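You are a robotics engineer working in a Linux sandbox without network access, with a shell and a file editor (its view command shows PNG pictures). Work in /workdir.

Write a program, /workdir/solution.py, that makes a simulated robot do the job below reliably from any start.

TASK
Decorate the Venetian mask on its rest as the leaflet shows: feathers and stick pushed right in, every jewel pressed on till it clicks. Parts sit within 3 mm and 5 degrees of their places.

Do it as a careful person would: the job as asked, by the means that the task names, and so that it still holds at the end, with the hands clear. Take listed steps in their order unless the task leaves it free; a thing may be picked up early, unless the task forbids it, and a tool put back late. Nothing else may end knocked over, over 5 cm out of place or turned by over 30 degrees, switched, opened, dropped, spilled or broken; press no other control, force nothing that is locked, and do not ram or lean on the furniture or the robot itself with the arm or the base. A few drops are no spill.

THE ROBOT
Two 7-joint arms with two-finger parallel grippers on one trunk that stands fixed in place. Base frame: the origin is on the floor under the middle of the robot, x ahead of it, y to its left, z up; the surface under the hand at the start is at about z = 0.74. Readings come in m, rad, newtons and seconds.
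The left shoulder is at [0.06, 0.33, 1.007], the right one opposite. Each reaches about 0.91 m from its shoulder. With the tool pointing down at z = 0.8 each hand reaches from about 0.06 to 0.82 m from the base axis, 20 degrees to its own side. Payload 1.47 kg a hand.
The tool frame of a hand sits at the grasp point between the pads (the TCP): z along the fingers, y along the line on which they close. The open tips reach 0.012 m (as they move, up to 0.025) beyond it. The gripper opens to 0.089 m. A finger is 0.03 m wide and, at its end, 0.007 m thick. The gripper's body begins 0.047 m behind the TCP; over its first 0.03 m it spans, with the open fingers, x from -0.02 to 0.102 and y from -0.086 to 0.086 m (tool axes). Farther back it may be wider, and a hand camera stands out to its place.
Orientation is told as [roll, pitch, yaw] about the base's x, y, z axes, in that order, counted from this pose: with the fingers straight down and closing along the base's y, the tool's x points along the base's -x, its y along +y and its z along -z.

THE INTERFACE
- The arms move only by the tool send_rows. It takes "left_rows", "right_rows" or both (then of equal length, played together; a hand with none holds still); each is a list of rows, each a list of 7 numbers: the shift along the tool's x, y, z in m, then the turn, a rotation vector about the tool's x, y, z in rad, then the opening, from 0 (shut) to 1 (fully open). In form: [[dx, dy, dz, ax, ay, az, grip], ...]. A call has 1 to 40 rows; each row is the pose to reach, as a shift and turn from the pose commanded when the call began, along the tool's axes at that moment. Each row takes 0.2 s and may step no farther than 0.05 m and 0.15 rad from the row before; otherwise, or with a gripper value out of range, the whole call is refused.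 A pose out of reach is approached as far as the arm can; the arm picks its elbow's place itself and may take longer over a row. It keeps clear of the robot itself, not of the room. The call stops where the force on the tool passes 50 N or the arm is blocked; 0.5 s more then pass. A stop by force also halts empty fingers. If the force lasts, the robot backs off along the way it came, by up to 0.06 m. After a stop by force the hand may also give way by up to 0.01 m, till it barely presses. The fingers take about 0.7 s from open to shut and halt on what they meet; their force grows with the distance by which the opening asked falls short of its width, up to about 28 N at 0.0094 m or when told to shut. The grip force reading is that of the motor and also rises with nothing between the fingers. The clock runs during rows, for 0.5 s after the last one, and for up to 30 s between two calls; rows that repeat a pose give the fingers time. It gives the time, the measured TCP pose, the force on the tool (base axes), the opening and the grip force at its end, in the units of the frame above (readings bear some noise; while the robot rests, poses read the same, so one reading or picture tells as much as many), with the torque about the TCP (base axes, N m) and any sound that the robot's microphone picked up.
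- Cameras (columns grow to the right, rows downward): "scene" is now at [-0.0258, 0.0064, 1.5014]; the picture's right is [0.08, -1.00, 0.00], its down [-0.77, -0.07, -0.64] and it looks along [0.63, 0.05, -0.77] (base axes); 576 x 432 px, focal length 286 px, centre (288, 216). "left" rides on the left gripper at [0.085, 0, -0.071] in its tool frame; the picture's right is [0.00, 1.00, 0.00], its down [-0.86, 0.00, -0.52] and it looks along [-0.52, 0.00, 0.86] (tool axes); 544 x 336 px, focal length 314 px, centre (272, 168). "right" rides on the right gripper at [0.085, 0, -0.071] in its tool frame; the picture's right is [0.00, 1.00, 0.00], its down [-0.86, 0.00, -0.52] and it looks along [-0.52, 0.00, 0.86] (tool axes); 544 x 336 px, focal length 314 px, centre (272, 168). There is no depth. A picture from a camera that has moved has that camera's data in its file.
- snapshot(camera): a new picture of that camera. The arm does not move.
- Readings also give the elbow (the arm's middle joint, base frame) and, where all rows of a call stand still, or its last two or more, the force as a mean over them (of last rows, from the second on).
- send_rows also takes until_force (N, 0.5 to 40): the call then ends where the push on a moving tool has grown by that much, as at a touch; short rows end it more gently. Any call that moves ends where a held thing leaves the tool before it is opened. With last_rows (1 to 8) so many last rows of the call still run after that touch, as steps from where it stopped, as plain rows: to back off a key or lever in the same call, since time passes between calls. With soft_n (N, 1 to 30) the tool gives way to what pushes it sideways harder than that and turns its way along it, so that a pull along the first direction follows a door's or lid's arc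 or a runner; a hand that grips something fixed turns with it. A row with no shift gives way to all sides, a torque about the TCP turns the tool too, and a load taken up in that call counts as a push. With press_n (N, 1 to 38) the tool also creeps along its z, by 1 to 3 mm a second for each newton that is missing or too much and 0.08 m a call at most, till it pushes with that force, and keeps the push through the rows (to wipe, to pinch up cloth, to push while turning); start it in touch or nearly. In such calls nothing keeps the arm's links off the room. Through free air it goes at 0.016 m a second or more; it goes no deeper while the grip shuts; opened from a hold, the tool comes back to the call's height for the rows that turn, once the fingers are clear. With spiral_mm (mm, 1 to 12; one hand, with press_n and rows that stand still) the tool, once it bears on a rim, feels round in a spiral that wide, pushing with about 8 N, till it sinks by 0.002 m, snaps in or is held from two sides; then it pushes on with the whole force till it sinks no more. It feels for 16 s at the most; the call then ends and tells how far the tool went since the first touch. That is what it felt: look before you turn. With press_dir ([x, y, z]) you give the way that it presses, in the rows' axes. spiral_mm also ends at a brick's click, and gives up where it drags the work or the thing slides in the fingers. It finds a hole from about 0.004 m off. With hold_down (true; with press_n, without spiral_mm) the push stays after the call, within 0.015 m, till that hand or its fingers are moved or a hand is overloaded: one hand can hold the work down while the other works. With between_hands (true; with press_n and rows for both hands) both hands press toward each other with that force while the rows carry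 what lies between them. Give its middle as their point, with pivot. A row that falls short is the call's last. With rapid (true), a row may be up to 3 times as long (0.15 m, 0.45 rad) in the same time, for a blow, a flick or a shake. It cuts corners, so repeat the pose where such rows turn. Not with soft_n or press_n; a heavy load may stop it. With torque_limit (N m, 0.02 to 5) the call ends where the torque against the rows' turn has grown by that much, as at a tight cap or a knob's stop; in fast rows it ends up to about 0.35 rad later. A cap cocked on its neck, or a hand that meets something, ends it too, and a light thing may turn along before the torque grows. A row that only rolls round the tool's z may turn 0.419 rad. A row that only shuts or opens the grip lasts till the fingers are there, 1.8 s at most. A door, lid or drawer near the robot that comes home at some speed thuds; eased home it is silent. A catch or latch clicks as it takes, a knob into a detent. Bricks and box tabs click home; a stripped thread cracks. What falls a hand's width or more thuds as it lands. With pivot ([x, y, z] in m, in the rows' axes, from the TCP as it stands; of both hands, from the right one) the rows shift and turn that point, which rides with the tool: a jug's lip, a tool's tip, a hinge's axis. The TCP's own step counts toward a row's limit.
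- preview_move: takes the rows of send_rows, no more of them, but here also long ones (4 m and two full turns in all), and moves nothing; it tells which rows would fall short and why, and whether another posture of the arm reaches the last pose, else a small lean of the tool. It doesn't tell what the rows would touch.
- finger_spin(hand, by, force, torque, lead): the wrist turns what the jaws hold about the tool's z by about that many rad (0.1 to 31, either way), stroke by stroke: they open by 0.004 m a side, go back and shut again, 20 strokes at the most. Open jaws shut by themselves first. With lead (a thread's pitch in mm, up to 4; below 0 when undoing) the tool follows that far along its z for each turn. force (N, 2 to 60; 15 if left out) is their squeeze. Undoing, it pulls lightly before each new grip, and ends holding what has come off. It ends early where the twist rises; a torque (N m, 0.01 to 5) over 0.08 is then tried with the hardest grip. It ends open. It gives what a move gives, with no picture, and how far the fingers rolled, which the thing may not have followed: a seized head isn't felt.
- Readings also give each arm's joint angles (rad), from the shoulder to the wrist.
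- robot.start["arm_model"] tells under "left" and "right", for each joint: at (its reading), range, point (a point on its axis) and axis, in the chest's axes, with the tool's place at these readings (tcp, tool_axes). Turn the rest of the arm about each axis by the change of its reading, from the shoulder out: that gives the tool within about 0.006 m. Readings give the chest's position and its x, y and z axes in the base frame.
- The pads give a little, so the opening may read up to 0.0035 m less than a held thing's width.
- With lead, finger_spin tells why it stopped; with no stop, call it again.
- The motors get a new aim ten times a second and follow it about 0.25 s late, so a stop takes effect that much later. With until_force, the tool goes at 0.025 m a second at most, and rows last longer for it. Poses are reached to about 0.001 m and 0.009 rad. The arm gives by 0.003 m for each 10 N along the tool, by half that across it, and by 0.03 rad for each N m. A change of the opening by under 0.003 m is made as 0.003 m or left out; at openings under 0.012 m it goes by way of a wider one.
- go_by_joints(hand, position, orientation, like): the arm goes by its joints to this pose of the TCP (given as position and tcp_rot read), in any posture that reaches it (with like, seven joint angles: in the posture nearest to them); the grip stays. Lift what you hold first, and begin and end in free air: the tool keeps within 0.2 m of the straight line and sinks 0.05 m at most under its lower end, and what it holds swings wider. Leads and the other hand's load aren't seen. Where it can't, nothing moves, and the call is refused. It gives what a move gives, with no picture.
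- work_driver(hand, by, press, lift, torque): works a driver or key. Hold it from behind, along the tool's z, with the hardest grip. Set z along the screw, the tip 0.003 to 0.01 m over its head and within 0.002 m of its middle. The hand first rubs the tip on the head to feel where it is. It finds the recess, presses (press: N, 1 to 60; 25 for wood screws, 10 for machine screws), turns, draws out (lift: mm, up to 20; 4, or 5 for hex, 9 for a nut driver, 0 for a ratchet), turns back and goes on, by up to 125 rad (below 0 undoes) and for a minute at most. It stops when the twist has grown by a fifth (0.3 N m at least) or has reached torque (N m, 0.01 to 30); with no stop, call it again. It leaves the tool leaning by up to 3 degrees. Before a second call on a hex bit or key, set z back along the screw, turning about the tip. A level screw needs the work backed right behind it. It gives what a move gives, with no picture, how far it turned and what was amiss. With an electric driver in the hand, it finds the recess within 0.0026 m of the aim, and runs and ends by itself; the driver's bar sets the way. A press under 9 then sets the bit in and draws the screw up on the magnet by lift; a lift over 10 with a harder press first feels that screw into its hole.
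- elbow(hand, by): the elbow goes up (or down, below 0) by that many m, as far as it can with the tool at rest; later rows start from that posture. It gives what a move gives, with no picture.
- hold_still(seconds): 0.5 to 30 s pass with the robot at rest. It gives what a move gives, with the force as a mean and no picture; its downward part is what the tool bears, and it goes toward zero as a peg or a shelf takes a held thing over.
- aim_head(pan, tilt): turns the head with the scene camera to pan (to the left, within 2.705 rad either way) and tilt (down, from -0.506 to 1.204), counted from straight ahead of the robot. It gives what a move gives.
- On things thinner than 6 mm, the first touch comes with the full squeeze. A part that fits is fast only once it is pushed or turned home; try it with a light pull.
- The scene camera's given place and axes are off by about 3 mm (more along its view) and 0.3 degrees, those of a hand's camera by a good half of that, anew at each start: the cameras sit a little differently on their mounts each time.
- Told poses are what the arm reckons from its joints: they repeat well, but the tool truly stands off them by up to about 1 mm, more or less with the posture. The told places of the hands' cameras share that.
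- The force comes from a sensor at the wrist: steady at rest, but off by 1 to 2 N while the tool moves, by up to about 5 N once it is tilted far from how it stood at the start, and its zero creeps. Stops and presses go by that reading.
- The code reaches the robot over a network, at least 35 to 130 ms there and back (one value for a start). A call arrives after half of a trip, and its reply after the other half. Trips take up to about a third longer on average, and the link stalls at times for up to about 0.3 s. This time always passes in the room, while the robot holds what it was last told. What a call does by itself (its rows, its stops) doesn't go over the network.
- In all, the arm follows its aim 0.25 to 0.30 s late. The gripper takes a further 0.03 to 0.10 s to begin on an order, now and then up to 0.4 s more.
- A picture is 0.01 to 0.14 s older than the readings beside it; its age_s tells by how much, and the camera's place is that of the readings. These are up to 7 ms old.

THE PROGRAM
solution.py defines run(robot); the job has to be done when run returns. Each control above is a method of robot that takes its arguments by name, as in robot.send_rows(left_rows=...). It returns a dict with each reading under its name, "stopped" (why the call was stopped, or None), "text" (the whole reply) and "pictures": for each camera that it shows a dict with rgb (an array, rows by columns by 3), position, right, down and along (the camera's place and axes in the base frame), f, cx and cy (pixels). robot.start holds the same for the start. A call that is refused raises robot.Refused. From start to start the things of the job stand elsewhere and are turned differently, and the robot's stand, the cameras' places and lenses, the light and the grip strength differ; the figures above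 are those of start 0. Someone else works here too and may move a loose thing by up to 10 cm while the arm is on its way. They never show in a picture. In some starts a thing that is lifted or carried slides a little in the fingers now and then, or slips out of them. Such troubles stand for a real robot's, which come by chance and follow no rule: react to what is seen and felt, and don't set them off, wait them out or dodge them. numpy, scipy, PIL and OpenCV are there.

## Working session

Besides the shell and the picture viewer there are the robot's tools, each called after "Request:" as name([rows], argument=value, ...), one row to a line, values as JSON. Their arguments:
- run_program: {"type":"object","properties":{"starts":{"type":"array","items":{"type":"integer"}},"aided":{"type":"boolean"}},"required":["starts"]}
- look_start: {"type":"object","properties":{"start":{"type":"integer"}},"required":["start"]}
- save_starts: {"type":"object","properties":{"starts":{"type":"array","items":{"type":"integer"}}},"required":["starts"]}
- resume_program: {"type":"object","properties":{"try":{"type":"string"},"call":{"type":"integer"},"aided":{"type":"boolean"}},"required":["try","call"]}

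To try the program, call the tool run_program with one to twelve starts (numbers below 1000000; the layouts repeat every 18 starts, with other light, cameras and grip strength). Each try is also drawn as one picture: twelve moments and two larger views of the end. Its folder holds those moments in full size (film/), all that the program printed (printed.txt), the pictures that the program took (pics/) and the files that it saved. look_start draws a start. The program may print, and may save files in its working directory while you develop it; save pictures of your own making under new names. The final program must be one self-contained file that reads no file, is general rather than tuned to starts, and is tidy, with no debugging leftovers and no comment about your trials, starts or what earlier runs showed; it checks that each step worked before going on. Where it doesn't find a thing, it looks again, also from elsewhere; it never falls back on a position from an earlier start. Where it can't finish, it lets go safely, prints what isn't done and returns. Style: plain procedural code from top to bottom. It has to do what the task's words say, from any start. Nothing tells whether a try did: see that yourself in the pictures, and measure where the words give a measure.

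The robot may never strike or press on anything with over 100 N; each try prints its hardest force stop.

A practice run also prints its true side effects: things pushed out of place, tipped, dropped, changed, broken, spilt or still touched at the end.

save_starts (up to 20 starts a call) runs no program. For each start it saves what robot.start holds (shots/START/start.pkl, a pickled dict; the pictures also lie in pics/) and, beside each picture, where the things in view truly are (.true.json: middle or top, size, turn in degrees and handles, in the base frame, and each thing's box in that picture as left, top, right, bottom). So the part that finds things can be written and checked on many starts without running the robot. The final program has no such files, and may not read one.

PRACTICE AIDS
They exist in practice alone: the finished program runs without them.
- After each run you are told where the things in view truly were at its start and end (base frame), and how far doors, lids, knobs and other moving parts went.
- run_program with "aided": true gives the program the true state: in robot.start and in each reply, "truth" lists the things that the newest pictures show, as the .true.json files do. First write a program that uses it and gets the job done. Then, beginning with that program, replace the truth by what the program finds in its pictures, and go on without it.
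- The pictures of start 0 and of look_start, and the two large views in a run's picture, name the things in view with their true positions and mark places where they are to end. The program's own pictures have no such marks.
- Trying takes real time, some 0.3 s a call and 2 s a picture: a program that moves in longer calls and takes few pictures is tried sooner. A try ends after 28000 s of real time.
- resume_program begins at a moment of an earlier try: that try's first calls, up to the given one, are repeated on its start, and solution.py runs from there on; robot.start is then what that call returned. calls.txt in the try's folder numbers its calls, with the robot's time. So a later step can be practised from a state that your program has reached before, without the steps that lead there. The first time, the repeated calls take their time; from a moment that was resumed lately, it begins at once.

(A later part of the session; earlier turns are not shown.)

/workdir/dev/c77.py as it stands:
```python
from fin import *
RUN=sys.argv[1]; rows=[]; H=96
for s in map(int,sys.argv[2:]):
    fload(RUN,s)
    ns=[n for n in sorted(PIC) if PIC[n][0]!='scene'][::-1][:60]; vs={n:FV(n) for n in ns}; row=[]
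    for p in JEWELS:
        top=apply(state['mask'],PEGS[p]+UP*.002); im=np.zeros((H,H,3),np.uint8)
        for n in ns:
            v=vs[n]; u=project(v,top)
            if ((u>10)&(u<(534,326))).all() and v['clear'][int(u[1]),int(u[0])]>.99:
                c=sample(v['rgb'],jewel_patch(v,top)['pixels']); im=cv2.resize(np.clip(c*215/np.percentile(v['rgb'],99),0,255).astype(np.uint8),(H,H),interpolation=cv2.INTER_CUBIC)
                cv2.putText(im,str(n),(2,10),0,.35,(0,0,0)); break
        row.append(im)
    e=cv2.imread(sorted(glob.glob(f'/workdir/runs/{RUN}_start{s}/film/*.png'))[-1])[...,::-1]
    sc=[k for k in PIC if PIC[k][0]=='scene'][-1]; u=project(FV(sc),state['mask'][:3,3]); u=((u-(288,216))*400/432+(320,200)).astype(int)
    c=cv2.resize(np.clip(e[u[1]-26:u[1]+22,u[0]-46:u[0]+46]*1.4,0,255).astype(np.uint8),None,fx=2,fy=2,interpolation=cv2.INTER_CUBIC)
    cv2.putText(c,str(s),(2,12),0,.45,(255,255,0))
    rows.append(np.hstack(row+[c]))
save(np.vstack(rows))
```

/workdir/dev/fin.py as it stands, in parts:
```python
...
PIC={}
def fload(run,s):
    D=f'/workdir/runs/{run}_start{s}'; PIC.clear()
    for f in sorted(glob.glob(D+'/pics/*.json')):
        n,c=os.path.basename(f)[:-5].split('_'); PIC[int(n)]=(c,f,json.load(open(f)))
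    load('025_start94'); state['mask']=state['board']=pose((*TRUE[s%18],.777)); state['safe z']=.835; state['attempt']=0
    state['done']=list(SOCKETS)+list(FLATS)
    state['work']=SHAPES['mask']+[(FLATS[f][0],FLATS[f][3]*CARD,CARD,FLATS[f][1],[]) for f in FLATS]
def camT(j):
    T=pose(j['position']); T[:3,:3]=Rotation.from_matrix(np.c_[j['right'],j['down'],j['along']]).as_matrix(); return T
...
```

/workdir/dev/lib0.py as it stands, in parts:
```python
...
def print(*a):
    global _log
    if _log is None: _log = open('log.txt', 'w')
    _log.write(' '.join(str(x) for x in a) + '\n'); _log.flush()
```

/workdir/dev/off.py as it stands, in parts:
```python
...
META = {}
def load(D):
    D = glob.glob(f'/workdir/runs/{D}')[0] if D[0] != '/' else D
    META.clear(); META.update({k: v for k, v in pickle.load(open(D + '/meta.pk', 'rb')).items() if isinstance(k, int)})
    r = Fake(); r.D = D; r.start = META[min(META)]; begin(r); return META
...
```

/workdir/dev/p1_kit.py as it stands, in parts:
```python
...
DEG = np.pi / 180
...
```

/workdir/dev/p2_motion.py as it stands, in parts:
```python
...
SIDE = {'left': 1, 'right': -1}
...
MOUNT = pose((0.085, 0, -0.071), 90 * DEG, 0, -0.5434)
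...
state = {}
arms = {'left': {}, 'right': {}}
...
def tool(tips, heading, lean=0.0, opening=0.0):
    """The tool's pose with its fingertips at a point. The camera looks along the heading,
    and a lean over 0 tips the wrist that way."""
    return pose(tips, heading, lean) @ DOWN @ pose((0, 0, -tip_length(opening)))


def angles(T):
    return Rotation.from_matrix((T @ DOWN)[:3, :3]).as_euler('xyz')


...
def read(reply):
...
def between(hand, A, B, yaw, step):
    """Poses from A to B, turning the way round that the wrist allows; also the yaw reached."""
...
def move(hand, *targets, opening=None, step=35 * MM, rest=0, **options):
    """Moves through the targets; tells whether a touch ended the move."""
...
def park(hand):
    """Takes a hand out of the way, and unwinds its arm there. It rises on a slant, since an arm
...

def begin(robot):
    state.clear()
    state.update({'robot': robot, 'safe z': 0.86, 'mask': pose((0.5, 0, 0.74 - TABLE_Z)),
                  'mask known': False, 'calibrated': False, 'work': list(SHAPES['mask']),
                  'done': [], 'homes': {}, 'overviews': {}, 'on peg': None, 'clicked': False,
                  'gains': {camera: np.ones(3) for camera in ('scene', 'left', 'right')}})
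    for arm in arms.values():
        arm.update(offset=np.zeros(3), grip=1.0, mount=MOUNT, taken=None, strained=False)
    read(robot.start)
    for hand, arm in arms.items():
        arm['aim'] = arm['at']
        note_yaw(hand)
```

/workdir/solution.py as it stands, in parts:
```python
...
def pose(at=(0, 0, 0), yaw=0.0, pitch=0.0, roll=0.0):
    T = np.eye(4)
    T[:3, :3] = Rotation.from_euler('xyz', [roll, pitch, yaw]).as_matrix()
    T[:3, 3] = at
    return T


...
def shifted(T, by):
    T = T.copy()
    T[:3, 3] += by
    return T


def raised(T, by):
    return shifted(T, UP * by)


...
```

Request:
run_program(starts=[288,289,291,292,293,294,296,297,298,299,303,316])

```text
start 288: the program ran to its end; ended at 1020 s after 538 calls; force stops 0; side effects: none; picture: runs/042_start288/film.png
truly, at the start (base frame, m): lilac crown middle [0.563, 0.46, 0.761], turned -90.0 degrees; pink petal middle [0.566, 0.328, 0.761], turned -90.0 degrees; left yellow brow middle [0.444, 0.465, 0.761], turned -90.0 degrees; left pink frill middle [0.466, 0.335, 0.761], turned -90.0 degrees; right yellow brow middle [0.428, -0.205, 0.761], turned -90.0 degrees; right pink frill middle [0.426, -0.075, 0.761], turned -90.0 degrees; purple feather middle [0.606, -0.148, 0.765], turned 180.0 degrees; orange feather middle [0.552, -0.205, 0.765], turned 180.0 degrees; teal feather middle [0.498, -0.148, 0.765], turned 180.0 degrees; gold stick middle [0.333, -0.181, 0.765], turned -180.0 degrees; red jewel middle [0.363, 0.192, 0.758], turned -90.0 degrees; green jewel middle [0.363, 0.237, 0.757], turned -90.0 degrees; blue jewel middle [0.363, 0.282, 0.757], turned -90.0 degrees; blue jewel middle [0.363, 0.327, 0.757], turned -90.0 degrees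; teal jewel middle [0.37, 0.399, 0.757], turned 135.0 degrees; card mask middle [0.477, 0.13, 0.774], turned -90.0 degrees
truly, at the end (base frame, m): lilac crown middle [0.519, 0.13, 0.779], turned -90.0 degrees; pink petal middle [0.505, 0.13, 0.783], turned -90.0 degrees; left yellow brow middle [0.482, 0.198, 0.779], turned -90.0 degrees; left pink frill middle [0.436, 0.231, 0.779], turned -91.0 degrees; right yellow brow middle [0.48, 0.064, 0.779], turned -90.0 degrees; right pink frill middle [0.436, 0.032, 0.779], turned -90.0 degrees; purple feather middle [0.579, 0.208, 0.763], turned -57.0 degrees; orange feather middle [0.603, 0.13, 0.763], turned -90.0 degrees; teal feather middle [0.578, 0.052, 0.763], turned -124.0 degrees; gold stick middle [0.373, -0.002, 0.762], turned 122.0 degrees; blue jewel middle [0.5, 0.04, 0.788], turned -31.0 degrees; red tape gun middle [0.487, -0.636, 0.769], turned 10.0 degrees; brown carton left bottom flap middle [0.408, -0.81, 0.748], turned to 0.0 degrees (shut 90.0, open 0.0); brown carton front bottom flap middle [0.404, -0.845, 0.742], turned to 0.0 degrees (shut 90.0, open 0.0); brown carton left wall middle [0.493, -0.81, 0.748], turned to 2.0 degrees (shut 90.0, open 0.0); brown carton middle [0.493, -0.845, 0.742], turned -90.0 degrees
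truly, parts that move: brown carton left bottom flap turns from 90 (shut) to 0 (open) degrees: 0 at the start, 0 to 0 on the way, 0 at the end; brown carton front bottom flap turns from 90 (shut) to 0 (open) degrees: 0 at the start, 0 to 0 on the way, 0 at the end; brown carton left wall turns from 90 (shut) to 0 (open) degrees: 2 at the start, 2 to 2 on the way, 2 at the end
The mask is decorated.

start 289: the program ran to its end; ended at 1003 s after 558 calls; force stops 0; side effects: none; picture: runs/042_start289/film.png
truly, at the start (base frame, m): lilac crown middle [0.513, 0.26, 0.761], turned -90.0 degrees; pink petal middle [0.516, 0.128, 0.761], turned -90.0 degrees; left yellow brow middle [0.394, 0.265, 0.761], turned -90.0 degrees; left pink frill middle [0.416, 0.135, 0.761], turned -90.0 degrees; right yellow brow middle [0.378, -0.405, 0.761], turned -90.0 degrees; right pink frill middle [0.376, -0.275, 0.761], turned -90.0 degrees; purple feather middle [0.556, -0.348, 0.765], turned -180.0 degrees; orange feather middle [0.502, -0.405, 0.765], turned -180.0 degrees; teal feather middle [0.448, -0.348, 0.765], turned -180.0 degrees; gold stick middle [0.283, -0.381, 0.765], turned -180.0 degrees; red jewel middle [0.313, -0.008, 0.758], turned -90.0 degrees; white pearl stud middle [0.281, -0.112, 0.758], turned -178.0 degrees; green jewel middle [0.313, 0.037, 0.757], turned -90.0 degrees; blue jewel middle [0.313, 0.082, 0.757], turned -90.0 degrees; blue jewel middle [0.313, 0.127, 0.757], turned -90.0 degrees; card mask middle [0.427, -0.07, 0.774], turned -90.0 degrees
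truly, at the end (base frame, m): lilac crown middle [0.47, -0.069, 0.779], turned -90.0 degrees; pink petal middle [0.455, -0.069, 0.783], turned -90.0 degrees; left yellow brow middle [0.431, -0.002, 0.779], turned -90.0 degrees; left pink frill middle [0.386, 0.03, 0.779], turned -89.0 degrees; right yellow brow middle [0.43, -0.136, 0.779], turned -91.0 degrees; right pink frill middle [0.385, -0.169, 0.779], turned -92.0 degrees; purple feather middle [0.528, 0.009, 0.763], turned -55.0 degrees; orange feather middle [0.552, -0.069, 0.763], turned -89.0 degrees; teal feather middle [0.528, -0.148, 0.763], turned -124.0 degrees; gold stick middle [0.323, -0.202, 0.762], turned 122.0 degrees; red jewel middle [0.446, -0.07, 0.793], turned -90.0 degrees; blue jewel middle [0.45, 0.021, 0.788], turned 6.0 degrees; folded teal t-shirt middle [0.563, -0.604, 0.771], turned -89.0 degrees; red tape gun middle [0.437, -0.836, 0.769], turned 10.0 degrees; folded teal t-shirt middle [0.573, -0.6, 0.75], turned -91.0 degrees
left cheek: the jewel has been moved
left cheek: the fingers came down on something
The mask is decorated.

start 291: the program ran to its end; ended at 1021 s after 556 calls; force stops 0; side effects: none; picture: runs/042_start291/film.png
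truly, at the start (base frame, m): lilac crown middle [0.613, 0.26, 0.761], turned -90.0 degrees; pink petal middle [0.616, 0.128, 0.761], turned -90.0 degrees; left yellow brow middle [0.494, 0.265, 0.761], turned -90.0 degrees; left pink frill middle [0.516, 0.135, 0.761], turned -90.0 degrees; right yellow brow middle [0.478, -0.405, 0.761], turned -90.0 degrees; right pink frill middle [0.476, -0.275, 0.761], turned -90.0 degrees; purple feather middle [0.656, -0.348, 0.765], turned -180.0 degrees; orange feather middle [0.602, -0.405, 0.765], turned -180.0 degrees; teal feather middle [0.548, -0.348, 0.765], turned -180.0 degrees; gold stick middle [0.383, -0.381, 0.765], turned -180.0 degrees; red jewel middle [0.413, -0.008, 0.758], turned -90.0 degrees; white pearl stud middle [0.369, -0.281, 0.758], turned -122.0 degrees; green jewel middle [0.413, 0.037, 0.757], turned -90.0 degrees; blue jewel middle [0.413, 0.082, 0.757], turned -90.0 degrees; blue jewel middle [0.413, 0.127, 0.757], turned -90.0 degrees; teal jewel middle [0.437, 0.163, 0.757], turned -69.0 degrees
truly, at the end (base frame, m): lilac crown middle [0.57, -0.07, 0.779], turned -90.0 degrees; pink petal middle [0.555, -0.07, 0.783], turned -90.0 degrees; left yellow brow middle [0.531, -0.003, 0.779], turned -90.0 degrees; left pink frill middle [0.486, 0.03, 0.779], turned -90.0 degrees; right yellow brow middle [0.53, -0.137, 0.779], turned -90.0 degrees; right pink frill middle [0.485, -0.169, 0.779], turned -90.0 degrees; purple feather middle [0.628, 0.008, 0.763], turned -55.0 degrees; orange feather middle [0.652, -0.07, 0.763], turned -90.0 degrees; teal feather middle [0.628, -0.148, 0.763], turned -124.0 degrees; gold stick middle [0.423, -0.203, 0.762], turned 122.0 degrees; red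 tape gun middle [0.537, -0.836, 0.769], turned 10.0 degrees; folded teal t-shirt middle [0.663, -0.604, 0.771], turned -89.0 degrees; folded teal t-shirt middle [0.673, -0.6, 0.75], turned -91.0 degrees
right crown: the jewel has been moved
The mask is decorated.

start 292: the program ran to its end; ended at 1029 s after 577 calls; force stops 0; side effects: none; picture: runs/042_start292/film.png
truly, at the start (base frame, m): lilac crown middle [0.563, 0.41, 0.761], turned -90.0 degrees; pink petal middle [0.566, 0.278, 0.761], turned -90.0 degrees; left yellow brow middle [0.444, 0.415, 0.761], turned -90.0 degrees; left pink frill middle [0.466, 0.285, 0.761], turned -90.0 degrees; right yellow brow middle [0.428, -0.255, 0.761], turned -90.0 degrees; right pink frill middle [0.426, -0.125, 0.761], turned -90.0 degrees; purple feather middle [0.606, -0.198, 0.765], turned 180.0 degrees; orange feather middle [0.552, -0.255, 0.765], turned 180.0 degrees; teal feather middle [0.498, -0.198, 0.765], turned 180.0 degrees; gold stick middle [0.333, -0.231, 0.765], turned -180.0 degrees; red jewel middle [0.363, 0.142, 0.758], turned -90.0 degrees; green jewel middle [0.363, 0.187, 0.757], turned -90.0 degrees; blue jewel middle [0.353, 0.219, 0.757], turned 131.0 degrees; blue jewel middle [0.353, 0.286, 0.757], turned 77.0 degrees; teal jewel middle [0.355, 0.396, 0.757], turned -131.0 degrees; card mask middle [0.477, 0.08, 0.774], turned -90.0 degrees
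truly, at the end (base frame, m): lilac crown middle [0.519, 0.081, 0.779], turned -90.0 degrees; pink petal middle [0.504, 0.08, 0.783], turned -89.0 degrees; left yellow brow middle [0.48, 0.148, 0.779], turned -90.0 degrees; left pink frill middle [0.435, 0.18, 0.779], turned -90.0 degrees; right yellow brow middle [0.48, 0.013, 0.779], turned -90.0 degrees; right pink frill middle [0.436, -0.019, 0.779], turned -89.0 degrees; purple feather middle [0.578, 0.158, 0.763], turned -56.0 degrees; orange feather middle [0.602, 0.08, 0.763], turned -90.0 degrees; teal feather middle [0.578, 0.002, 0.763], turned -124.0 degrees; gold stick middle [0.373, -0.053, 0.762], turned 122.0 degrees; blue jewel middle [0.5, -0.011, 0.788], turned -173.0 degrees; red tape gun middle [0.487, -0.686, 0.769], turned 10.0 degrees; brown carton left bottom flap middle [0.408, -0.86, 0.748], turned to 0.0 degrees (shut 90.0, open 0.0); brown carton front bottom flap middle [0.404, -0.895, 0.742], turned to 0.0 degrees (shut 90.0, open 0.0); brown carton left wall middle [0.493, -0.86, 0.748], turned to 2.0 degrees (shut 90.0, open 0.0); folded teal t-shirt middle [0.613, -0.455, 0.771], turned -89.0 degrees
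truly, parts that move: brown carton left bottom flap turns from 90 (shut) to 0 (open) degrees: 0 at the start, 0 to 0 on the way, 0 at the end; brown carton front bottom flap turns from 90 (shut) to 0 (open) degrees: 0 at the start, 0 to 0 on the way, 0 at the end; brown carton left wall turns from 90 (shut) to 0 (open) degrees: 2 at the start, 2 to 2 on the way, 2 at the end
The mask is decorated.

start 293: the program ran to its end; ended at 1371 s after 701 calls; force stops 0; side effects: none; picture: runs/042_start293/film.png
truly, at the start (base frame, m): lilac crown middle [0.663, 0.36, 0.761], turned -90.0 degrees; pink petal middle [0.666, 0.228, 0.761], turned -90.0 degrees; left yellow brow middle [0.544, 0.365, 0.761], turned -90.0 degrees; left pink frill middle [0.566, 0.235, 0.761], turned -90.0 degrees; right yellow brow middle [0.528, -0.305, 0.761], turned -90.0 degrees; right pink frill middle [0.526, -0.175, 0.761], turned -90.0 degrees; purple feather middle [0.706, -0.248, 0.765], turned -180.0 degrees; orange feather middle [0.652, -0.305, 0.765], turned -180.0 degrees; teal feather middle [0.598, -0.248, 0.765], turned -180.0 degrees; gold stick middle [0.433, -0.281, 0.765], turned -180.0 degrees; red jewel middle [0.463, 0.092, 0.758], turned -90.0 degrees; white pearl stud middle [0.452, 0.315, 0.758], turned 90.0 degrees; green jewel middle [0.463, 0.137, 0.757], turned -90.0 degrees; green jewel middle [0.418, 0.137, 0.757], turned -90.0 degrees; blue jewel middle [0.463, 0.182, 0.757], turned -90.0 degrees; blue jewel middle [0.369, 0.177, 0.746], turned -32.0 degrees
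truly, at the end (base frame, m): lilac crown middle [0.619, 0.03, 0.779], turned -90.0 degrees; pink petal middle [0.604, 0.03, 0.783], turned -91.0 degrees; left yellow brow middle [0.58, 0.098, 0.779], turned -90.0 degrees; left pink frill middle [0.536, 0.13, 0.779], turned -89.0 degrees; right yellow brow middle [0.58, -0.037, 0.779], turned -91.0 degrees; right pink frill middle [0.536, -0.069, 0.779], turned -90.0 degrees; purple feather middle [0.678, 0.108, 0.763], turned -56.0 degrees; orange feather middle [0.702, 0.032, 0.763], turned -89.0 degrees; teal feather middle [0.678, -0.048, 0.763], turned -124.0 degrees; gold stick middle [0.473, -0.103, 0.762], turned 123.0 degrees; red tape gun middle [0.587, -0.736, 0.769], turned 10.0 degrees
orange feather: the left arm fell short
orange feather: the left arm fell short
orange feather: the left arm fell short
orange feather: the grip missed
orange feather: the grip missed
orange feather: the grip missed
orange feather: the grip missed
orange feather: the left arm fell short
The mask is decorated.

start 294: the program ran to its end; ended at 1018 s after 547 calls; force stops 0; side effects: none; picture: runs/042_start294/film.png
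truly, at the start (base frame, m): lilac crown middle [0.613, 0.36, 0.761], turned -90.0 degrees; pink petal middle [0.616, 0.228, 0.761], turned -90.0 degrees; left yellow brow middle [0.494, 0.365, 0.761], turned -90.0 degrees; left pink frill middle [0.516, 0.235, 0.761], turned -90.0 degrees; right yellow brow middle [0.478, -0.305, 0.761], turned -90.0 degrees; right pink frill middle [0.476, -0.175, 0.761], turned -90.0 degrees; purple feather middle [0.656, -0.248, 0.765], turned -180.0 degrees; orange feather middle [0.602, -0.305, 0.765], turned -180.0 degrees; teal feather middle [0.548, -0.248, 0.765], turned -180.0 degrees; gold stick middle [0.383, -0.281, 0.765], turned -180.0 degrees; red jewel middle [0.413, 0.092, 0.758], turned -90.0 degrees; white pearl stud middle [0.307, -0.039, 0.747], turned -142.0 degrees; green jewel middle [0.413, 0.137, 0.757], turned -90.0 degrees; green jewel middle [0.307, 0.104, 0.746], turned 164.0 degrees; blue jewel middle [0.413, 0.182, 0.757], turned -90.0 degrees; blue jewel middle [0.378, 0.174, 0.757], turned 86.0 degrees
truly, at the end (base frame, m): lilac crown middle [0.57, 0.031, 0.779], turned -91.0 degrees; pink petal middle [0.555, 0.031, 0.783], turned -90.0 degrees; left yellow brow middle [0.531, 0.098, 0.779], turned -90.0 degrees; left pink frill middle [0.486, 0.13, 0.779], turned -89.0 degrees; right yellow brow middle [0.53, -0.037, 0.779], turned -90.0 degrees; right pink frill middle [0.486, -0.068, 0.779], turned -90.0 degrees; purple feather middle [0.629, 0.109, 0.763], turned -56.0 degrees; orange feather middle [0.652, 0.031, 0.763], turned -90.0 degrees; teal feather middle [0.628, -0.047, 0.763], turned -124.0 degrees; gold stick middle [0.424, -0.102, 0.762], turned 122.0 degrees; red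 tape gun middle [0.537, -0.736, 0.769], turned 10.0 degrees; brown carton left bottom flap middle [0.458, -0.91, 0.748], turned to 0.0 degrees (shut 90.0, open 0.0); folded teal t-shirt middle [0.663, -0.504, 0.771], turned -89.0 degrees
truly, parts that move: brown carton left bottom flap turns from 90 (shut) to 0 (open) degrees: 0 at the start, 0 to 0 on the way, 0 at the end
The mask is decorated.

start 296: the program ran to its end; ended at 928 s after 506 calls; force stops 0; side effects: none; picture: runs/042_start296/film.png
truly, at the start (base frame, m): lilac crown middle [0.613, 0.36, 0.761], turned -90.0 degrees; pink petal middle [0.616, 0.228, 0.761], turned -90.0 degrees; left yellow brow middle [0.494, 0.365, 0.761], turned -90.0 degrees; left pink frill middle [0.516, 0.235, 0.761], turned -90.0 degrees; right yellow brow middle [0.478, -0.305, 0.761], turned -90.0 degrees; right pink frill middle [0.476, -0.175, 0.761], turned -90.0 degrees; purple feather middle [0.656, -0.248, 0.765], turned -180.0 degrees; orange feather middle [0.602, -0.305, 0.765], turned -180.0 degrees; teal feather middle [0.548, -0.248, 0.765], turned -180.0 degrees; gold stick middle [0.383, -0.281, 0.765], turned -180.0 degrees; red jewel middle [0.413, 0.092, 0.758], turned -90.0 degrees; white pearl stud middle [0.382, 0.038, 0.758], turned -109.0 degrees; green jewel middle [0.413, 0.137, 0.757], turned -90.0 degrees; green jewel middle [0.372, 0.114, 0.757], turned -102.0 degrees; blue jewel middle [0.413, 0.182, 0.757], turned -90.0 degrees; blue jewel middle [0.368, 0.182, 0.757], turned -90.0 degrees
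truly, at the end (base frame, m): lilac crown middle [0.57, 0.031, 0.779], turned -90.0 degrees; pink petal middle [0.555, 0.031, 0.783], turned -90.0 degrees; left yellow brow middle [0.531, 0.098, 0.779], turned -90.0 degrees; left pink frill middle [0.486, 0.131, 0.779], turned -90.0 degrees; right yellow brow middle [0.53, -0.036, 0.779], turned -91.0 degrees; right pink frill middle [0.486, -0.069, 0.779], turned -91.0 degrees; purple feather middle [0.629, 0.108, 0.763], turned -56.0 degrees; orange feather middle [0.652, 0.031, 0.763], turned -89.0 degrees; teal feather middle [0.628, -0.047, 0.763], turned -124.0 degrees; gold stick middle [0.423, -0.101, 0.762], turned 121.0 degrees; red tape gun middle [0.537, -0.736, 0.769], turned 10.0 degrees; brown carton left bottom flap middle [0.458, -0.91, 0.748], turned to 0.0 degrees (shut 90.0, open 0.0); folded teal t-shirt middle [0.663, -0.504, 0.771], turned -89.0 degrees
truly, parts that move: brown carton left bottom flap turns from 90 (shut) to 0 (open) degrees: 0 at the start, 0 to 0 on the way, 0 at the end
The mask is decorated.

start 297: the program ran to its end; ended at 1201 s after 632 calls; force stops 0; side effects: none; picture: runs/042_start297/film.png
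truly, at the start (base frame, m): lilac crown middle [0.563, 0.41, 0.761], turned -90.0 degrees; pink petal middle [0.566, 0.278, 0.761], turned -90.0 degrees; left yellow brow middle [0.444, 0.415, 0.761], turned -90.0 degrees; left pink frill middle [0.466, 0.285, 0.761], turned -90.0 degrees; right yellow brow middle [0.428, -0.255, 0.761], turned -90.0 degrees; right pink frill middle [0.426, -0.125, 0.761], turned -90.0 degrees; purple feather middle [0.606, -0.198, 0.765], turned -180.0 degrees; orange feather middle [0.552, -0.255, 0.765], turned -180.0 degrees; teal feather middle [0.498, -0.198, 0.765], turned -180.0 degrees; gold stick middle [0.333, -0.231, 0.765], turned -180.0 degrees; red jewel middle [0.336, 0.141, 0.758], turned -29.0 degrees; green jewel middle [0.365, 0.205, 0.757], turned -93.0 degrees; blue jewel middle [0.333, 0.246, 0.757], turned 11.0 degrees; blue jewel middle [0.375, 0.297, 0.757], turned -43.0 degrees; teal jewel middle [0.376, 0.374, 0.757], turned -49.0 degrees; card mask middle [0.477, 0.08, 0.774], turned -90.0 degrees
truly, at the end (base frame, m): lilac crown middle [0.52, 0.081, 0.779], turned -91.0 degrees; pink petal middle [0.505, 0.081, 0.783], turned -90.0 degrees; left yellow brow middle [0.481, 0.148, 0.779], turned -90.0 degrees; left pink frill middle [0.436, 0.181, 0.779], turned -90.0 degrees; right yellow brow middle [0.48, 0.014, 0.779], turned -90.0 degrees; right pink frill middle [0.435, -0.019, 0.779], turned -91.0 degrees; purple feather middle [0.579, 0.159, 0.763], turned -56.0 degrees; orange feather middle [0.602, 0.08, 0.763], turned -91.0 degrees; teal feather middle [0.578, 0.003, 0.763], turned -124.0 degrees; gold stick middle [0.373, -0.052, 0.762], turned 121.0 degrees; red tape gun middle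 [0.487, -0.686, 0.769], turned 10.0 degrees; brown carton left bottom flap middle [0.408, -0.86, 0.748], turned to 0.0 degrees (shut 90.0, open 0.0); brown carton front bottom flap middle [0.405, -0.895, 0.742], turned to 0.0 degrees (shut 90.0, open 0.0); brown carton left wall middle [0.493, -0.86, 0.748], turned to 2.0 degrees (shut 90.0, open 0.0); folded teal t-shirt middle [0.613, -0.454, 0.771], turned -89.0 degrees; folded teal t-shirt middle [0.623, -0.45, 0.75], turned -91.0 degrees
truly, parts that move: brown carton left bottom flap turns from 90 (shut) to 0 (open) degrees: 0 at the start, 0 to 0 on the way, 0 at the end; brown carton front bottom flap turns from 90 (shut) to 0 (open) degrees: 0 at the start, 0 to 0 on the way, 0 at the end; brown carton left wall turns from 90 (shut) to 0 (open) degrees: 2 at the start, 2 to 2 on the way, 2 at the end
The mask is decorated.

start 298: the program ran to its end; ended at 953 s after 510 calls; force stops 0; side effects: none; picture: runs/042_start298/film.png
truly, at the start (base frame, m): lilac crown middle [0.663, 0.26, 0.761], turned -90.0 degrees; pink petal middle [0.666, 0.128, 0.761], turned -90.0 degrees; left yellow brow middle [0.544, 0.265, 0.761], turned -90.0 degrees; left pink frill middle [0.566, 0.135, 0.761], turned -90.0 degrees; right yellow brow middle [0.528, -0.405, 0.761], turned -90.0 degrees; right pink frill middle [0.526, -0.275, 0.761], turned -90.0 degrees; purple feather middle [0.706, -0.348, 0.765], turned -180.0 degrees; orange feather middle [0.652, -0.405, 0.765], turned -180.0 degrees; teal feather middle [0.598, -0.348, 0.765], turned -180.0 degrees; gold stick middle [0.433, -0.381, 0.765], turned -180.0 degrees; red jewel middle [0.463, -0.008, 0.758], turned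 -90.0 degrees; green jewel middle [0.463, 0.037, 0.757], turned -90.0 degrees; green jewel middle [0.418, 0.037, 0.757], turned -90.0 degrees; blue jewel middle [0.463, 0.082, 0.757], turned -90.0 degrees; blue jewel middle [0.402, 0.109, 0.757], turned -58.0 degrees; blue jewel middle [0.463, 0.127, 0.757], turned -90.0 degrees
truly, at the end (base frame, m): lilac crown middle [0.619, -0.07, 0.779], turned -90.0 degrees; pink petal middle [0.605, -0.07, 0.783], turned -90.0 degrees; left yellow brow middle [0.58, -0.003, 0.779], turned -89.0 degrees; left pink frill middle [0.535, 0.03, 0.779], turned -89.0 degrees; right yellow brow middle [0.581, -0.137, 0.779], turned -90.0 degrees; right pink frill middle [0.536, -0.17, 0.779], turned -90.0 degrees; purple feather middle [0.678, 0.009, 0.763], turned -56.0 degrees; orange feather middle [0.702, -0.069, 0.763], turned -90.0 degrees; teal feather middle [0.678, -0.147, 0.763], turned -124.0 degrees; gold stick middle [0.474, -0.203, 0.762], turned 122.0 degrees; blue jewel middle [0.6, 0.021, 0.788], turned 175.0 degrees
The mask is decorated.

start 299: the program ran to its end; ended at 1001 s after 540 calls; force stops 0; side effects: none; picture: runs/042_start299/film.png
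truly, at the start (base frame, m): lilac crown middle [0.613, 0.26, 0.761], turned -90.0 degrees; pink petal middle [0.616, 0.128, 0.761], turned -90.0 degrees; left yellow brow middle [0.494, 0.265, 0.761], turned -90.0 degrees; left pink frill middle [0.516, 0.135, 0.761], turned -90.0 degrees; right yellow brow middle [0.478, -0.405, 0.761], turned -90.0 degrees; right pink frill middle [0.476, -0.275, 0.761], turned -90.0 degrees; purple feather middle [0.656, -0.348, 0.765], turned -180.0 degrees; orange feather middle [0.602, -0.405, 0.765], turned -180.0 degrees; teal feather middle [0.548, -0.348, 0.765], turned -180.0 degrees; gold stick middle [0.383, -0.381, 0.765], turned -180.0 degrees; red jewel middle [0.418, -0.042, 0.758], turned 56.0 degrees; white pearl stud middle [0.383, -0.069, 0.758], turned 19.0 degrees; green jewel middle [0.413, 0.037, 0.757], turned -90.0 degrees; blue jewel middle [0.413, 0.082, 0.757], turned -90.0 degrees; blue jewel middle [0.368, 0.082, 0.757], turned -90.0 degrees; blue jewel middle [0.444, 0.148, 0.757], turned -33.0 degrees
truly, at the end (base frame, m): lilac crown middle [0.569, -0.07, 0.779], turned -90.0 degrees; pink petal middle [0.554, -0.07, 0.783], turned -90.0 degrees; left yellow brow middle [0.53, -0.002, 0.779], turned -90.0 degrees; left pink frill middle [0.486, 0.031, 0.779], turned -89.0 degrees; right yellow brow middle [0.53, -0.137, 0.779], turned -90.0 degrees; right pink frill middle [0.486, -0.169, 0.779], turned -90.0 degrees; purple feather middle [0.628, 0.008, 0.763], turned -56.0 degrees; orange feather middle [0.652, -0.07, 0.763], turned -90.0 degrees; teal feather middle [0.628, -0.148, 0.763], turned -124.0 degrees; gold stick middle [0.423, -0.203, 0.762], turned 122.0 degrees; blue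 jewel middle [0.55, 0.021, 0.788], turned -123.0 degrees; red tape gun middle [0.537, -0.836, 0.769], turned 10.0 degrees; folded teal t-shirt middle [0.663, -0.604, 0.771], turned -89.0 degrees; folded teal t-shirt middle [0.673, -0.6, 0.75], turned -91.0 degrees
The mask is decorated.

start 303: the program ran to its end; ended at 1052 s after 591 calls; force stops 0; side effects: none; picture: runs/042_start303/film.png
truly, at the start (base frame, m): lilac crown middle [0.563, 0.31, 0.761], turned -90.0 degrees; pink petal middle [0.566, 0.178, 0.761], turned -90.0 degrees; left yellow brow middle [0.444, 0.315, 0.761], turned -90.0 degrees; left pink frill middle [0.466, 0.185, 0.761], turned -90.0 degrees; right yellow brow middle [0.428, -0.355, 0.761], turned -90.0 degrees; right pink frill middle [0.426, -0.225, 0.761], turned -90.0 degrees; purple feather middle [0.606, -0.298, 0.765], turned -180.0 degrees; orange feather middle [0.552, -0.355, 0.765], turned -180.0 degrees; teal feather middle [0.498, -0.298, 0.765], turned -180.0 degrees; gold stick middle [0.333, -0.331, 0.765], turned -180.0 degrees; red jewel middle [0.354, 0.018, 0.758], turned -63.0 degrees; green jewel middle [0.363, 0.087, 0.757], turned -90.0 degrees; blue jewel middle [0.363, 0.132, 0.757], turned -90.0 degrees; blue jewel middle [0.363, 0.177, 0.757], turned -90.0 degrees; teal jewel middle [0.401, 0.194, 0.757], turned 151.0 degrees; card mask middle [0.477, -0.02, 0.774], turned -90.0 degrees
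truly, at the end (base frame, m): lilac crown middle [0.52, -0.019, 0.779], turned -90.0 degrees; pink petal middle [0.505, -0.019, 0.783], turned -90.0 degrees; left yellow brow middle [0.481, 0.048, 0.779], turned -90.0 degrees; left pink frill middle [0.436, 0.08, 0.779], turned -90.0 degrees; right yellow brow middle [0.481, -0.086, 0.779], turned -91.0 degrees; right pink frill middle [0.435, -0.119, 0.779], turned -91.0 degrees; purple feather middle [0.579, 0.059, 0.763], turned -56.0 degrees; orange feather middle [0.602, -0.02, 0.763], turned -91.0 degrees; teal feather middle [0.578, -0.097, 0.763], turned -125.0 degrees; gold stick middle [0.373, -0.152, 0.762], turned 121.0 degrees; blue jewel middle [0.501, 0.072, 0.788], turned -150.0 degrees; red tape gun middle [0.487, -0.786, 0.769], turned 10.0 degrees; folded teal t-shirt middle [0.613, -0.554, 0.771], turned -89.0 degrees; folded teal t-shirt middle [0.623, -0.55, 0.75], turned -91.0 degrees
right outer brow: it slipped out of the fingers
The mask is decorated.

start 316: the program ran to its end; ended at 943 s after 514 calls; force stops 0; side effects: none; picture: runs/042_start316/film.png
truly, at the start (base frame, m): lilac crown middle [0.663, 0.26, 0.761], turned -90.0 degrees; pink petal middle [0.666, 0.128, 0.761], turned -90.0 degrees; left yellow brow middle [0.544, 0.265, 0.761], turned -90.0 degrees; left pink frill middle [0.566, 0.135, 0.761], turned -90.0 degrees; right yellow brow middle [0.528, -0.405, 0.761], turned -90.0 degrees; right pink frill middle [0.526, -0.275, 0.761], turned -90.0 degrees; purple feather middle [0.706, -0.348, 0.765], turned -180.0 degrees; orange feather middle [0.652, -0.405, 0.765], turned -180.0 degrees; teal feather middle [0.598, -0.348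, 0.765], turned -180.0 degrees; gold stick middle [0.433, -0.381, 0.765], turned -180.0 degrees; red jewel middle [0.463, -0.008, 0.758], turned -90.0 degrees; green jewel middle [0.463, 0.037, 0.757], turned -90.0 degrees; green jewel middle [0.418, 0.037, 0.757], turned -90.0 degrees; blue jewel middle [0.463, 0.082, 0.757], turned -90.0 degrees; blue jewel middle [0.402, 0.109, 0.757], turned -58.0 degrees; blue jewel middle [0.463, 0.127, 0.757], turned -90.0 degrees
truly, at the end (base frame, m): lilac crown middle [0.619, -0.07, 0.779], turned -90.0 degrees; pink petal middle [0.605, -0.07, 0.783], turned -90.0 degrees; left yellow brow middle [0.58, -0.003, 0.779], turned -89.0 degrees; left pink frill middle [0.535, 0.03, 0.779], turned -89.0 degrees; right yellow brow middle [0.581, -0.137, 0.779], turned -90.0 degrees; right pink frill middle [0.536, -0.17, 0.779], turned -91.0 degrees; purple feather middle [0.678, 0.008, 0.763], turned -56.0 degrees; orange feather middle [0.702, -0.069, 0.763], turned -89.0 degrees; teal feather middle [0.678, -0.147, 0.763], turned -124.0 degrees; gold stick middle [0.474, -0.203, 0.762], turned 122.0 degrees; blue jewel middle [0.6, 0.021, 0.788], turned 177.0 degrees
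The mask is decorated.
```

```bash
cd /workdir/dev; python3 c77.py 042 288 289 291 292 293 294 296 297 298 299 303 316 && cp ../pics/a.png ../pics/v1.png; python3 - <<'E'
from fin import *
fload('042',293)
o=[]
for n in sorted(PIC):
    c,f,j=PIC[n]
    if n<520: continue
    if c=='scene': o.append(f'{n}S'); continue
    T=inv(state['board'])@camT(j)@inv(MOUNT); x,y,z=T[:3,3]*1e3
    o.append(f"{n}{c[0]}({x:.0f},{y:.0f},{z:.0f} h{angles(T)[2]/DEG:.0f})")
print(' '.join(o))
E
awk 'NR>=495' ../runs/042_start293/calls.txt | tr '\n' ';' | sed 's/ s send_rows//g; s/ s snapshot/S/g; s/ s go_by_joints/J/g'
```

```text
526l(-190,130,57 h-180) 528l(-190,-30,57 h-180) 532l(-145,47,27 h94) 543l(-190,129,58 h180) 545l(-190,-31,58 h180) 548l(-153,60,24 h180) 557l(-39,107,52 h90) 570l(102,80,56 h33) 579l(119,93,57 h35) 583l(123,2,58 h0) 588l(123,0,59 h0) 597l(144,5,54 h1) 611l(126,2,57 h0) 623l(127,4,59 h1) 633l(145,5,51 h1) 644l(125,2,60 h0) 653l(144,5,53 h1) 665l(126,2,57 h0) 675l(123,0,61 h0) 685l(146,6,51 h1) 696l(125,1,60 h0) 708l(125,1,60 h0) 718l(145,5,51 h1) 728l(144,4,55 h1) 738l(145,5,57 h0) 741r(100,-74,57 h-34) 751r(118,-87,58 h-34) 753r(-99,-129,58 h-148) 762r(-103,-130,58 h-147)
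495 913.9;496 916.6;497 917.4;498 918.6;499 920.5;500 924.3;501 925.5;502 925.5S;503 927.0;504 929.4;505 933.5;506 934.7;507 936.3;508 937.3;509 938.5;510 940.9;511 945.5;512 946.8;513 951.0;514 956.6;515 956.6S;516 958.0;517 960.4;518 963.2;519 965.0;520 966.8;521 968.2;522 970.4;523 971.8;524 971.9S;525 977.0;526 982.6;527 982.7S;528 986.0;529 992.0;530 994.3J;531 1000.3;532 1000.4S;533 1003.6;534 1004.8;535 1011.1;536 1012.5;537 1014.0;538 1015.2;539 1017.2;540 1018.6;541 1018.7S;542 1020.6;543 1022.8;544 1024.2;545 1029.4;546 1030.9;547 1032.0;548 1033.2;549 1035.0;550 1036.0;551 1041.2;552 1042.8J;553 1048.8;554 1048.8S;555 1051.5;556 1052.9;557 1058.3;558 1059.7;559 1060.8;560 1062.0;561 1063.8;562 1064.8;563 1070.8;564 1073.1J;565 1079.2;566 1079.3S;567 1081.9;568 1083.3;569 1088.7;570 1090.1;571 1091.3;572 1092.5;573 1094.6;574 1096.0;575 1096.0S;576 1097.2;577 1099.5;578 1101.0;579 1105.8;580 1107.0;581 1108.2;582 1109.8;583 1115.8;584 1118.1J;585 1124.1;586 1124.2S;587 1127.5;588 1128.9;589 1134.5;590 1135.9;591 1137.3;592 1139.3;593 1141.3;594 1142.8;595 1142.8S;596 1143.9;597 1146.1;598 1147.5;599 1152.5;600 1153.8;601 1155.1;602 1156.7;603 1161.9;604 1163.4J;605 1169.6;606 1169.7S;607 1172.2;608 1173.8;609 1178.4;610 1179.6;611 1180.8;612 1182.4;613 1187.6;614 1189.1J;615 1195.2;616 1195.2S;617 1197.7;618 1199.2;619 1204.8;620 1206.2;621 1207.5;622 1208.7;623 1210.8;624 1212.2;625 1212.2S;626 1213.3;627 1215.8;628 1217.4;629 1221.4;630 1222.6;631 1223.8;632 1225.4;633 1230.6;634 1232.1J;635 1238.1;636 1238.2S;637 1240.9;638 1242.3;639 1247.7;640 1249.1;641 1250.4;642 1251.7;643 1253.5;644 1254.5;645 1260.5;646 1262.8J;647 1268.9;648 1269.0S;649 1271.4;650 1272.8;651 1278.3;652 1279.5;653 1280.9;654 1282.1;655 1284.1;656 1285.5;657 1285.5S;658 1286.7;659 1288.9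;660 1290.5;661 1295.1;662 1296.3;663 1297.8;664 1299.0;665 1300.9;666 1302.3;667 1302.3S;668 1303.4;669 1305.8;670 1307.7;671 1311.9;672 1313.3;673 1314.8;674 1316.0;675 1318.3;676 1319.9;677 1320.0S;678 1325.3;679 1330.5;680 1330.6S;681 1332.5;682 1334.9;683 1337.7;684 1338.9;685 1340.5;686 1341.8;687 1344.0;688 1345.4;689 1345.4S;690 1350.3;691 1350.4S;692 1351.7;693 1354.1;694 1356.9;695 1358.9;696 1361.2;697 1362.4;698 1364.6;699 1366.2;700 1366.3S;701 1370.8;
```

View /workdir/pics/v1.png

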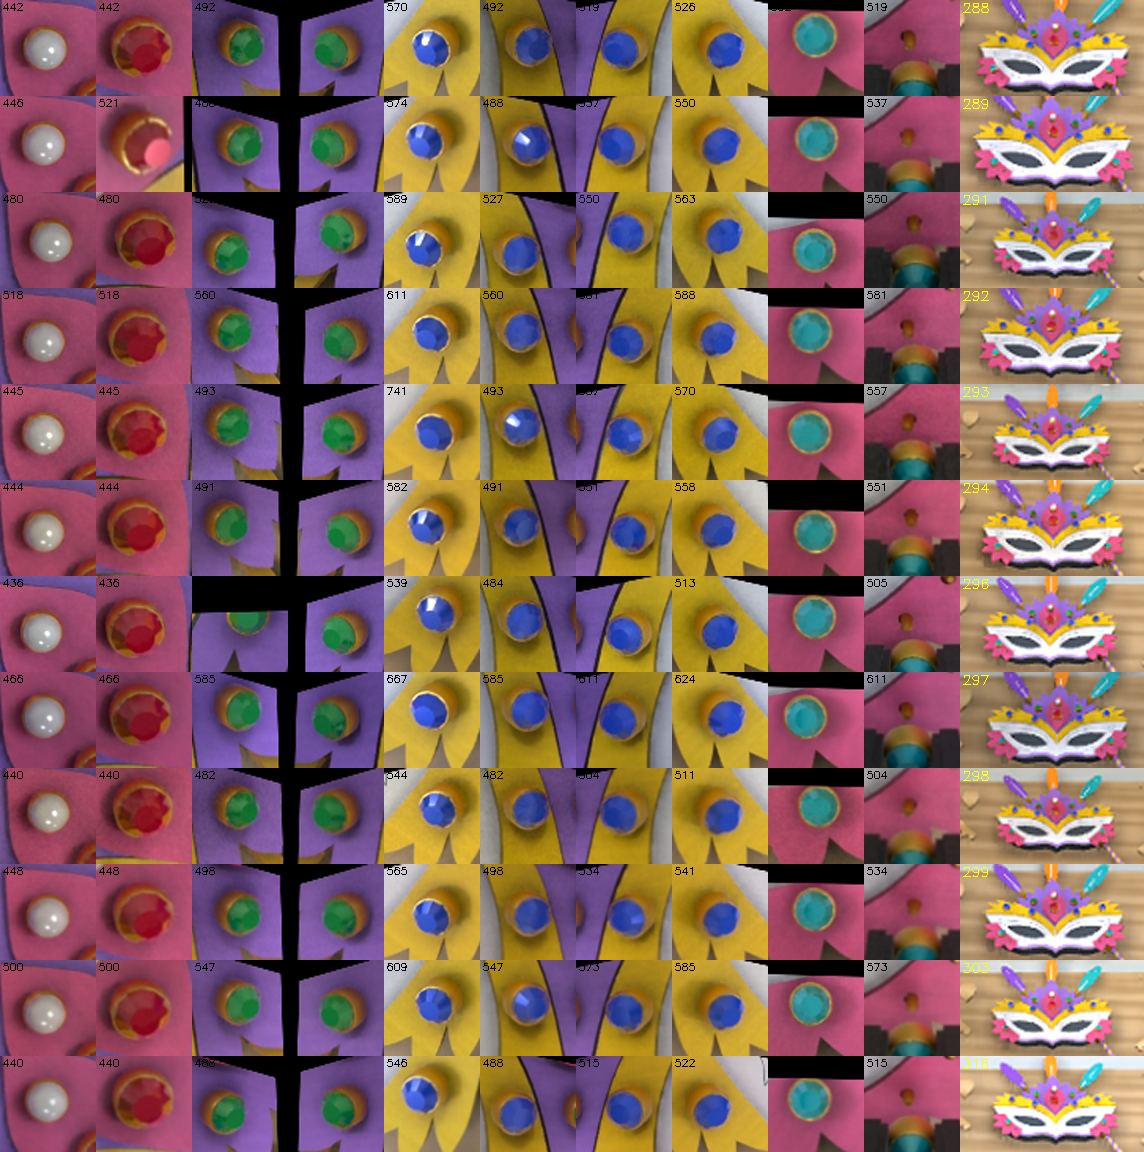

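```bash
cd /workdir/dev; cat dbg.py | head -70; python3 - <<'E'
from off import *
for D in sorted(glob.glob('/workdir/runs/039_*'))[:2]:
    load(D); print(D)
    k=0
    for n in sorted(META):
        d=META[n]
        if d['where']=='park' and k<14:
            for h in arms:
                p=np.array(d[h+'_position'])
                if abs(abs(p[1])-.6)<.03 and (n-1 not in META or norm(np.array(META[n-1][h+'_joint angles'])-d[h+'_joint angles'])>.3): print(n,h,np.array(d[h+'_joint angles']),np.array(d[h+'_elbow'])); k+=1
E
```

```text
import pickle as _pk, time as _time, traceback as _tb
np.set_printoptions(precision=1, suppress=True, linewidth=200)
_log = {'f': None, 'calls': 0, 'meta': {}, 'depth': 0, 'name': '', 'truth': [], 'M0': None}
def log(*a):
    if _log['f'] is None: _log['f'] = open('log.txt', 'w')
    _log['f'].write(f"[{_log['calls']}] " + ' '.join(str(x) for x in a) + '\n'); _log['f'].flush()
def _six(T): return np.r_[T[:3, 3] * 1e3, Rotation.from_matrix(T[:3, :3]).as_euler('xyz') / DEG]
def _s(v): return '(' + ' '.join(f'{x:.1f}' for x in v) + ')'
def _rel(T): return _s(_six(inv(state['board']) @ T if 'board' in state else T))
def _tell(*names):
    for t in _log['truth']:
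        if 'yaw' in t and any(n in t['name'] for n in names) and 'board' in state:
            log('      truth', t['name'], _s((t['centre'] - state['board'][:3, 3]) * 1e3), t['yaw'], t['tilt'])
class Spy:
    def __init__(s, r): s._r = r; s.start = r.start; s.Refused = r.Refused
    def __getattr__(s, n):
        f = getattr(s._r, n)
        def g(**k):
            _log['calls'] += 1
            r = f(**k)
            if n == 'send_rows':
                h = 'left' if 'left_rows' in k else 'right'
                extra = [l[:150] for l in r['text'].split('\n') if not l.startswith(('left', 'right', 'chest', 'head', 't:', 'stopped in row'))]
                st = r['stopped'] or ''
                if extra or st or k.get('until_force', 5) != 5:
                    log('    mv', h[0], k.get('until_force', ''), _s((r[h + '_position'] + arms[h]['offset'] - state['board'][:3, 3]) * 1e3) if 'board' in state else '', 'F', _s(r[h + '_contact_force']), 'w', round(r[h + '_opening'] * 1e3, 1), 'T' if 'as much as was asked' in st else st[:140], *extra)
            if n == 'go_by_joints': log('    JOINTS', k['hand'], _s(arms[k['hand']]['joints']), _s(r[k['hand'] + '_joint angles']), r['stopped'], 'dt', round(r['t'] - state['reply']['t'], 1))
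            if n == 'snapshot':
                if 'heard' in r['text']: log('HEARD in snapshot', r['text'])
                c = k['camera']; _log['truth'] = r.get('truth', [])
                d = {a: b for a, b in state['reply'].items() if a.startswith(('left_', 'right_'))}
                d.update(pic={a: b for a, b in r['pictures'][c].items() if a != 'rgb'}, cam=c, gains=state['gains'][c].copy(), mount=arms[c]['mount'] if c in arms else None,
                         truth=_log['truth'], name=_log['name'], where=[f.name for f in _tb.extract_stack()[:-2] if f.name != 'w'][-1], **{a: state.get(a) for a in ('mask', 'board')}, done=list(state['done']), offsets={h: arms[h]['offset'] for h in arms})
                _log['meta'][_log['calls']] = d; cv2.imwrite(f"v{_log['calls']:03d}.png", np.uint8(r['pictures'][c]['rgb'])[..., ::-1])
            return r
        return g
def _trace(name, show):
    f = globals()[name]
    def w(*a, **k):
        r = f(*a, **k); show(r, *a, **k); return r
    globals()[name] = w
def _nm(shape): return next((n for n, s in SHAPES.items() if s is shape), 'work')
def _key(): n = _log['name']; return JEWELS[n][0] + (' s' if JEWELS[n][0] == 'pearl' else ' j') if n in JEWELS else n.replace(' brow', ' yellow').replace(' frill', ' pink')
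def _near(J):
    L = [t for t in _log['truth'] if 'jewel' in t['name'] or 'stud' in t['name']]
    if not L: return ''
    t = min(L, key=lambda t: norm(t['centre'] - J[:3, 3])); return f"err {_s((J[:3, 3] - t['centre']) * 1e3)} {t['name'][:5]} T{t['tilt']}"
_trace('search', lambda r, v, sh, *a: log('  search', _nm(sh), f'{r[0]:.2f}', _rel(r[1])))
_trace('fit_outline', lambda r, v, sh, *a: log('  fit', _nm(sh), len(v), f'{r[1]:.2f}', _rel(r[0])))
_trace('refine_jewel', lambda r, v, c, T, *a: log('  jewel', c, len(v), f'{r[1]:.2f}', _s(apply(inv(state['board']), r[0][:3, 3]) * 1e3), 'moved', _s((r[0] - T)[:3, 3] * 1e3), 'tilt', round(tilt_of(r[0]) / DEG), 'az', round(np.arctan2(r[0][1, 2], r[0][0, 2]) / DEG), _near(r[0])))
_trace('take', lambda r, h, G, w, *a: log('  take', h, _rel(r @ DOWN), 'off', _s((r - G)[:3, 3] * 1e3), 'w', round(w * 1e3, 1), round(arms[h]['opening'] * 1e3, 1), state['reply'][h + '_grasp_force']))
_trace('sight', lambda r, h, n, held: (log('  SIGHT', n, _s(_six(inv(held) @ r))), _tell(_key(), 'card mask')))
_trace('check_part', lambda r, h, n: (log('  CHECK', n, _s(np.r_[r[1][:3] * 1e3, r[1][3:] / DEG])), _tell(_key(), 'card mask')))
_trace('calibrate', lambda r, h: log('  CAL', h, _s(_six(state['mask'])), _s(_six(inv(MOUNT) @ arms[h]['mount']))))
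_persist = persist
def persist(step, name):
    _log['name'] = name; log('STEP', name, 't', state['reply'].get('t'), 'cpu', round(_time.process_time()))
    if step is push_home and name == 'purple feather':
        picture('scene'); log('BEFORE PUSH'); _tell('feather', 'stick', 'card mask', 'board')
    _log['meta'][name + '2' * (step is push_home)] = _pk.dumps((_log['calls'], {k: v for k, v in state.items() if k not in ('robot', 'overviews', 'reply')}, arms))
    if state['reply'].get('t', 0) > _log.get('limit', 2200) and step is not push_home: return True
    ok = True if state['done'].count(name) > (step is push_home) else _persist(step, name)
    if not ok: print('FAILED', name)
    return ok or (step in (set_jewel, lay_flat) and 'dropped' in _log)
_print = print
def print(*a): log('PRINT', *a); _print(*[str(x)[:90] for x in a])
_run = run
def run(robot):
    try:
/workdir/runs/039_start208
/workdir/runs/039_start219
```

```bash
cd /workdir/dev; cat > y1.py <<'E'

np.set_printoptions(precision=2, suppress=True, linewidth=200)
def run(robot):
    begin(robot); state['mask']=state['board']=pose((.577,.03,.777)); state['safe z']=.845
    def show(tag,h): print(tag,h[0],arms[h]['joints'],'elbow',np.array(state['reply'][h+'_elbow']),'at',arms[h]['at'][:3,3]*1e3)
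    for h in arms: park(h); show('park',h)
    for h in arms:
        s=SIDE[h]
        for heading,y in ((0,.03),(180,-.07*s)):
            arms[h]['strained']=True; move(h,raised(arms[h]['aim'],.03)); park(h); show('unwound',h)
            T=tool((.725 if heading==0 else .605,y,.835),heading*DEG,-10*DEG*(heading==0))
            way=[shifted(T,(min(0,.617-T[0,3]),0,0)),T]
            poses,yaw=between(h,arms[h]['aim'],way[0],arms[h]['yaw'],.035)
            try:
                for P in poses[3::4]+way: move(h,P); show(f'  {heading}',h)
                r=robot.elbow(hand=h,by=.3); read(r); show('  elbow up',h); print([l for l in r['text'].split('\n') if 'elbow' in l and '_elbow' not in l], r['t'])
            except Trouble as e: print(e); show('  short',h)
            park(h); show('park',h)
E
cat p1_*.py p2_*.py y1.py > ../solution.py; sed -i 's/^def begin(robot):/def begin(robot):/' ../solution.py; grep -n "^def \|^# ---" p2_motion.py | tail -5
```

```text
138:def above(T):
142:def travel(hand, T, opening=None):
163:def is_wound(hand):
168:def park(hand):
188:def begin(robot):
```

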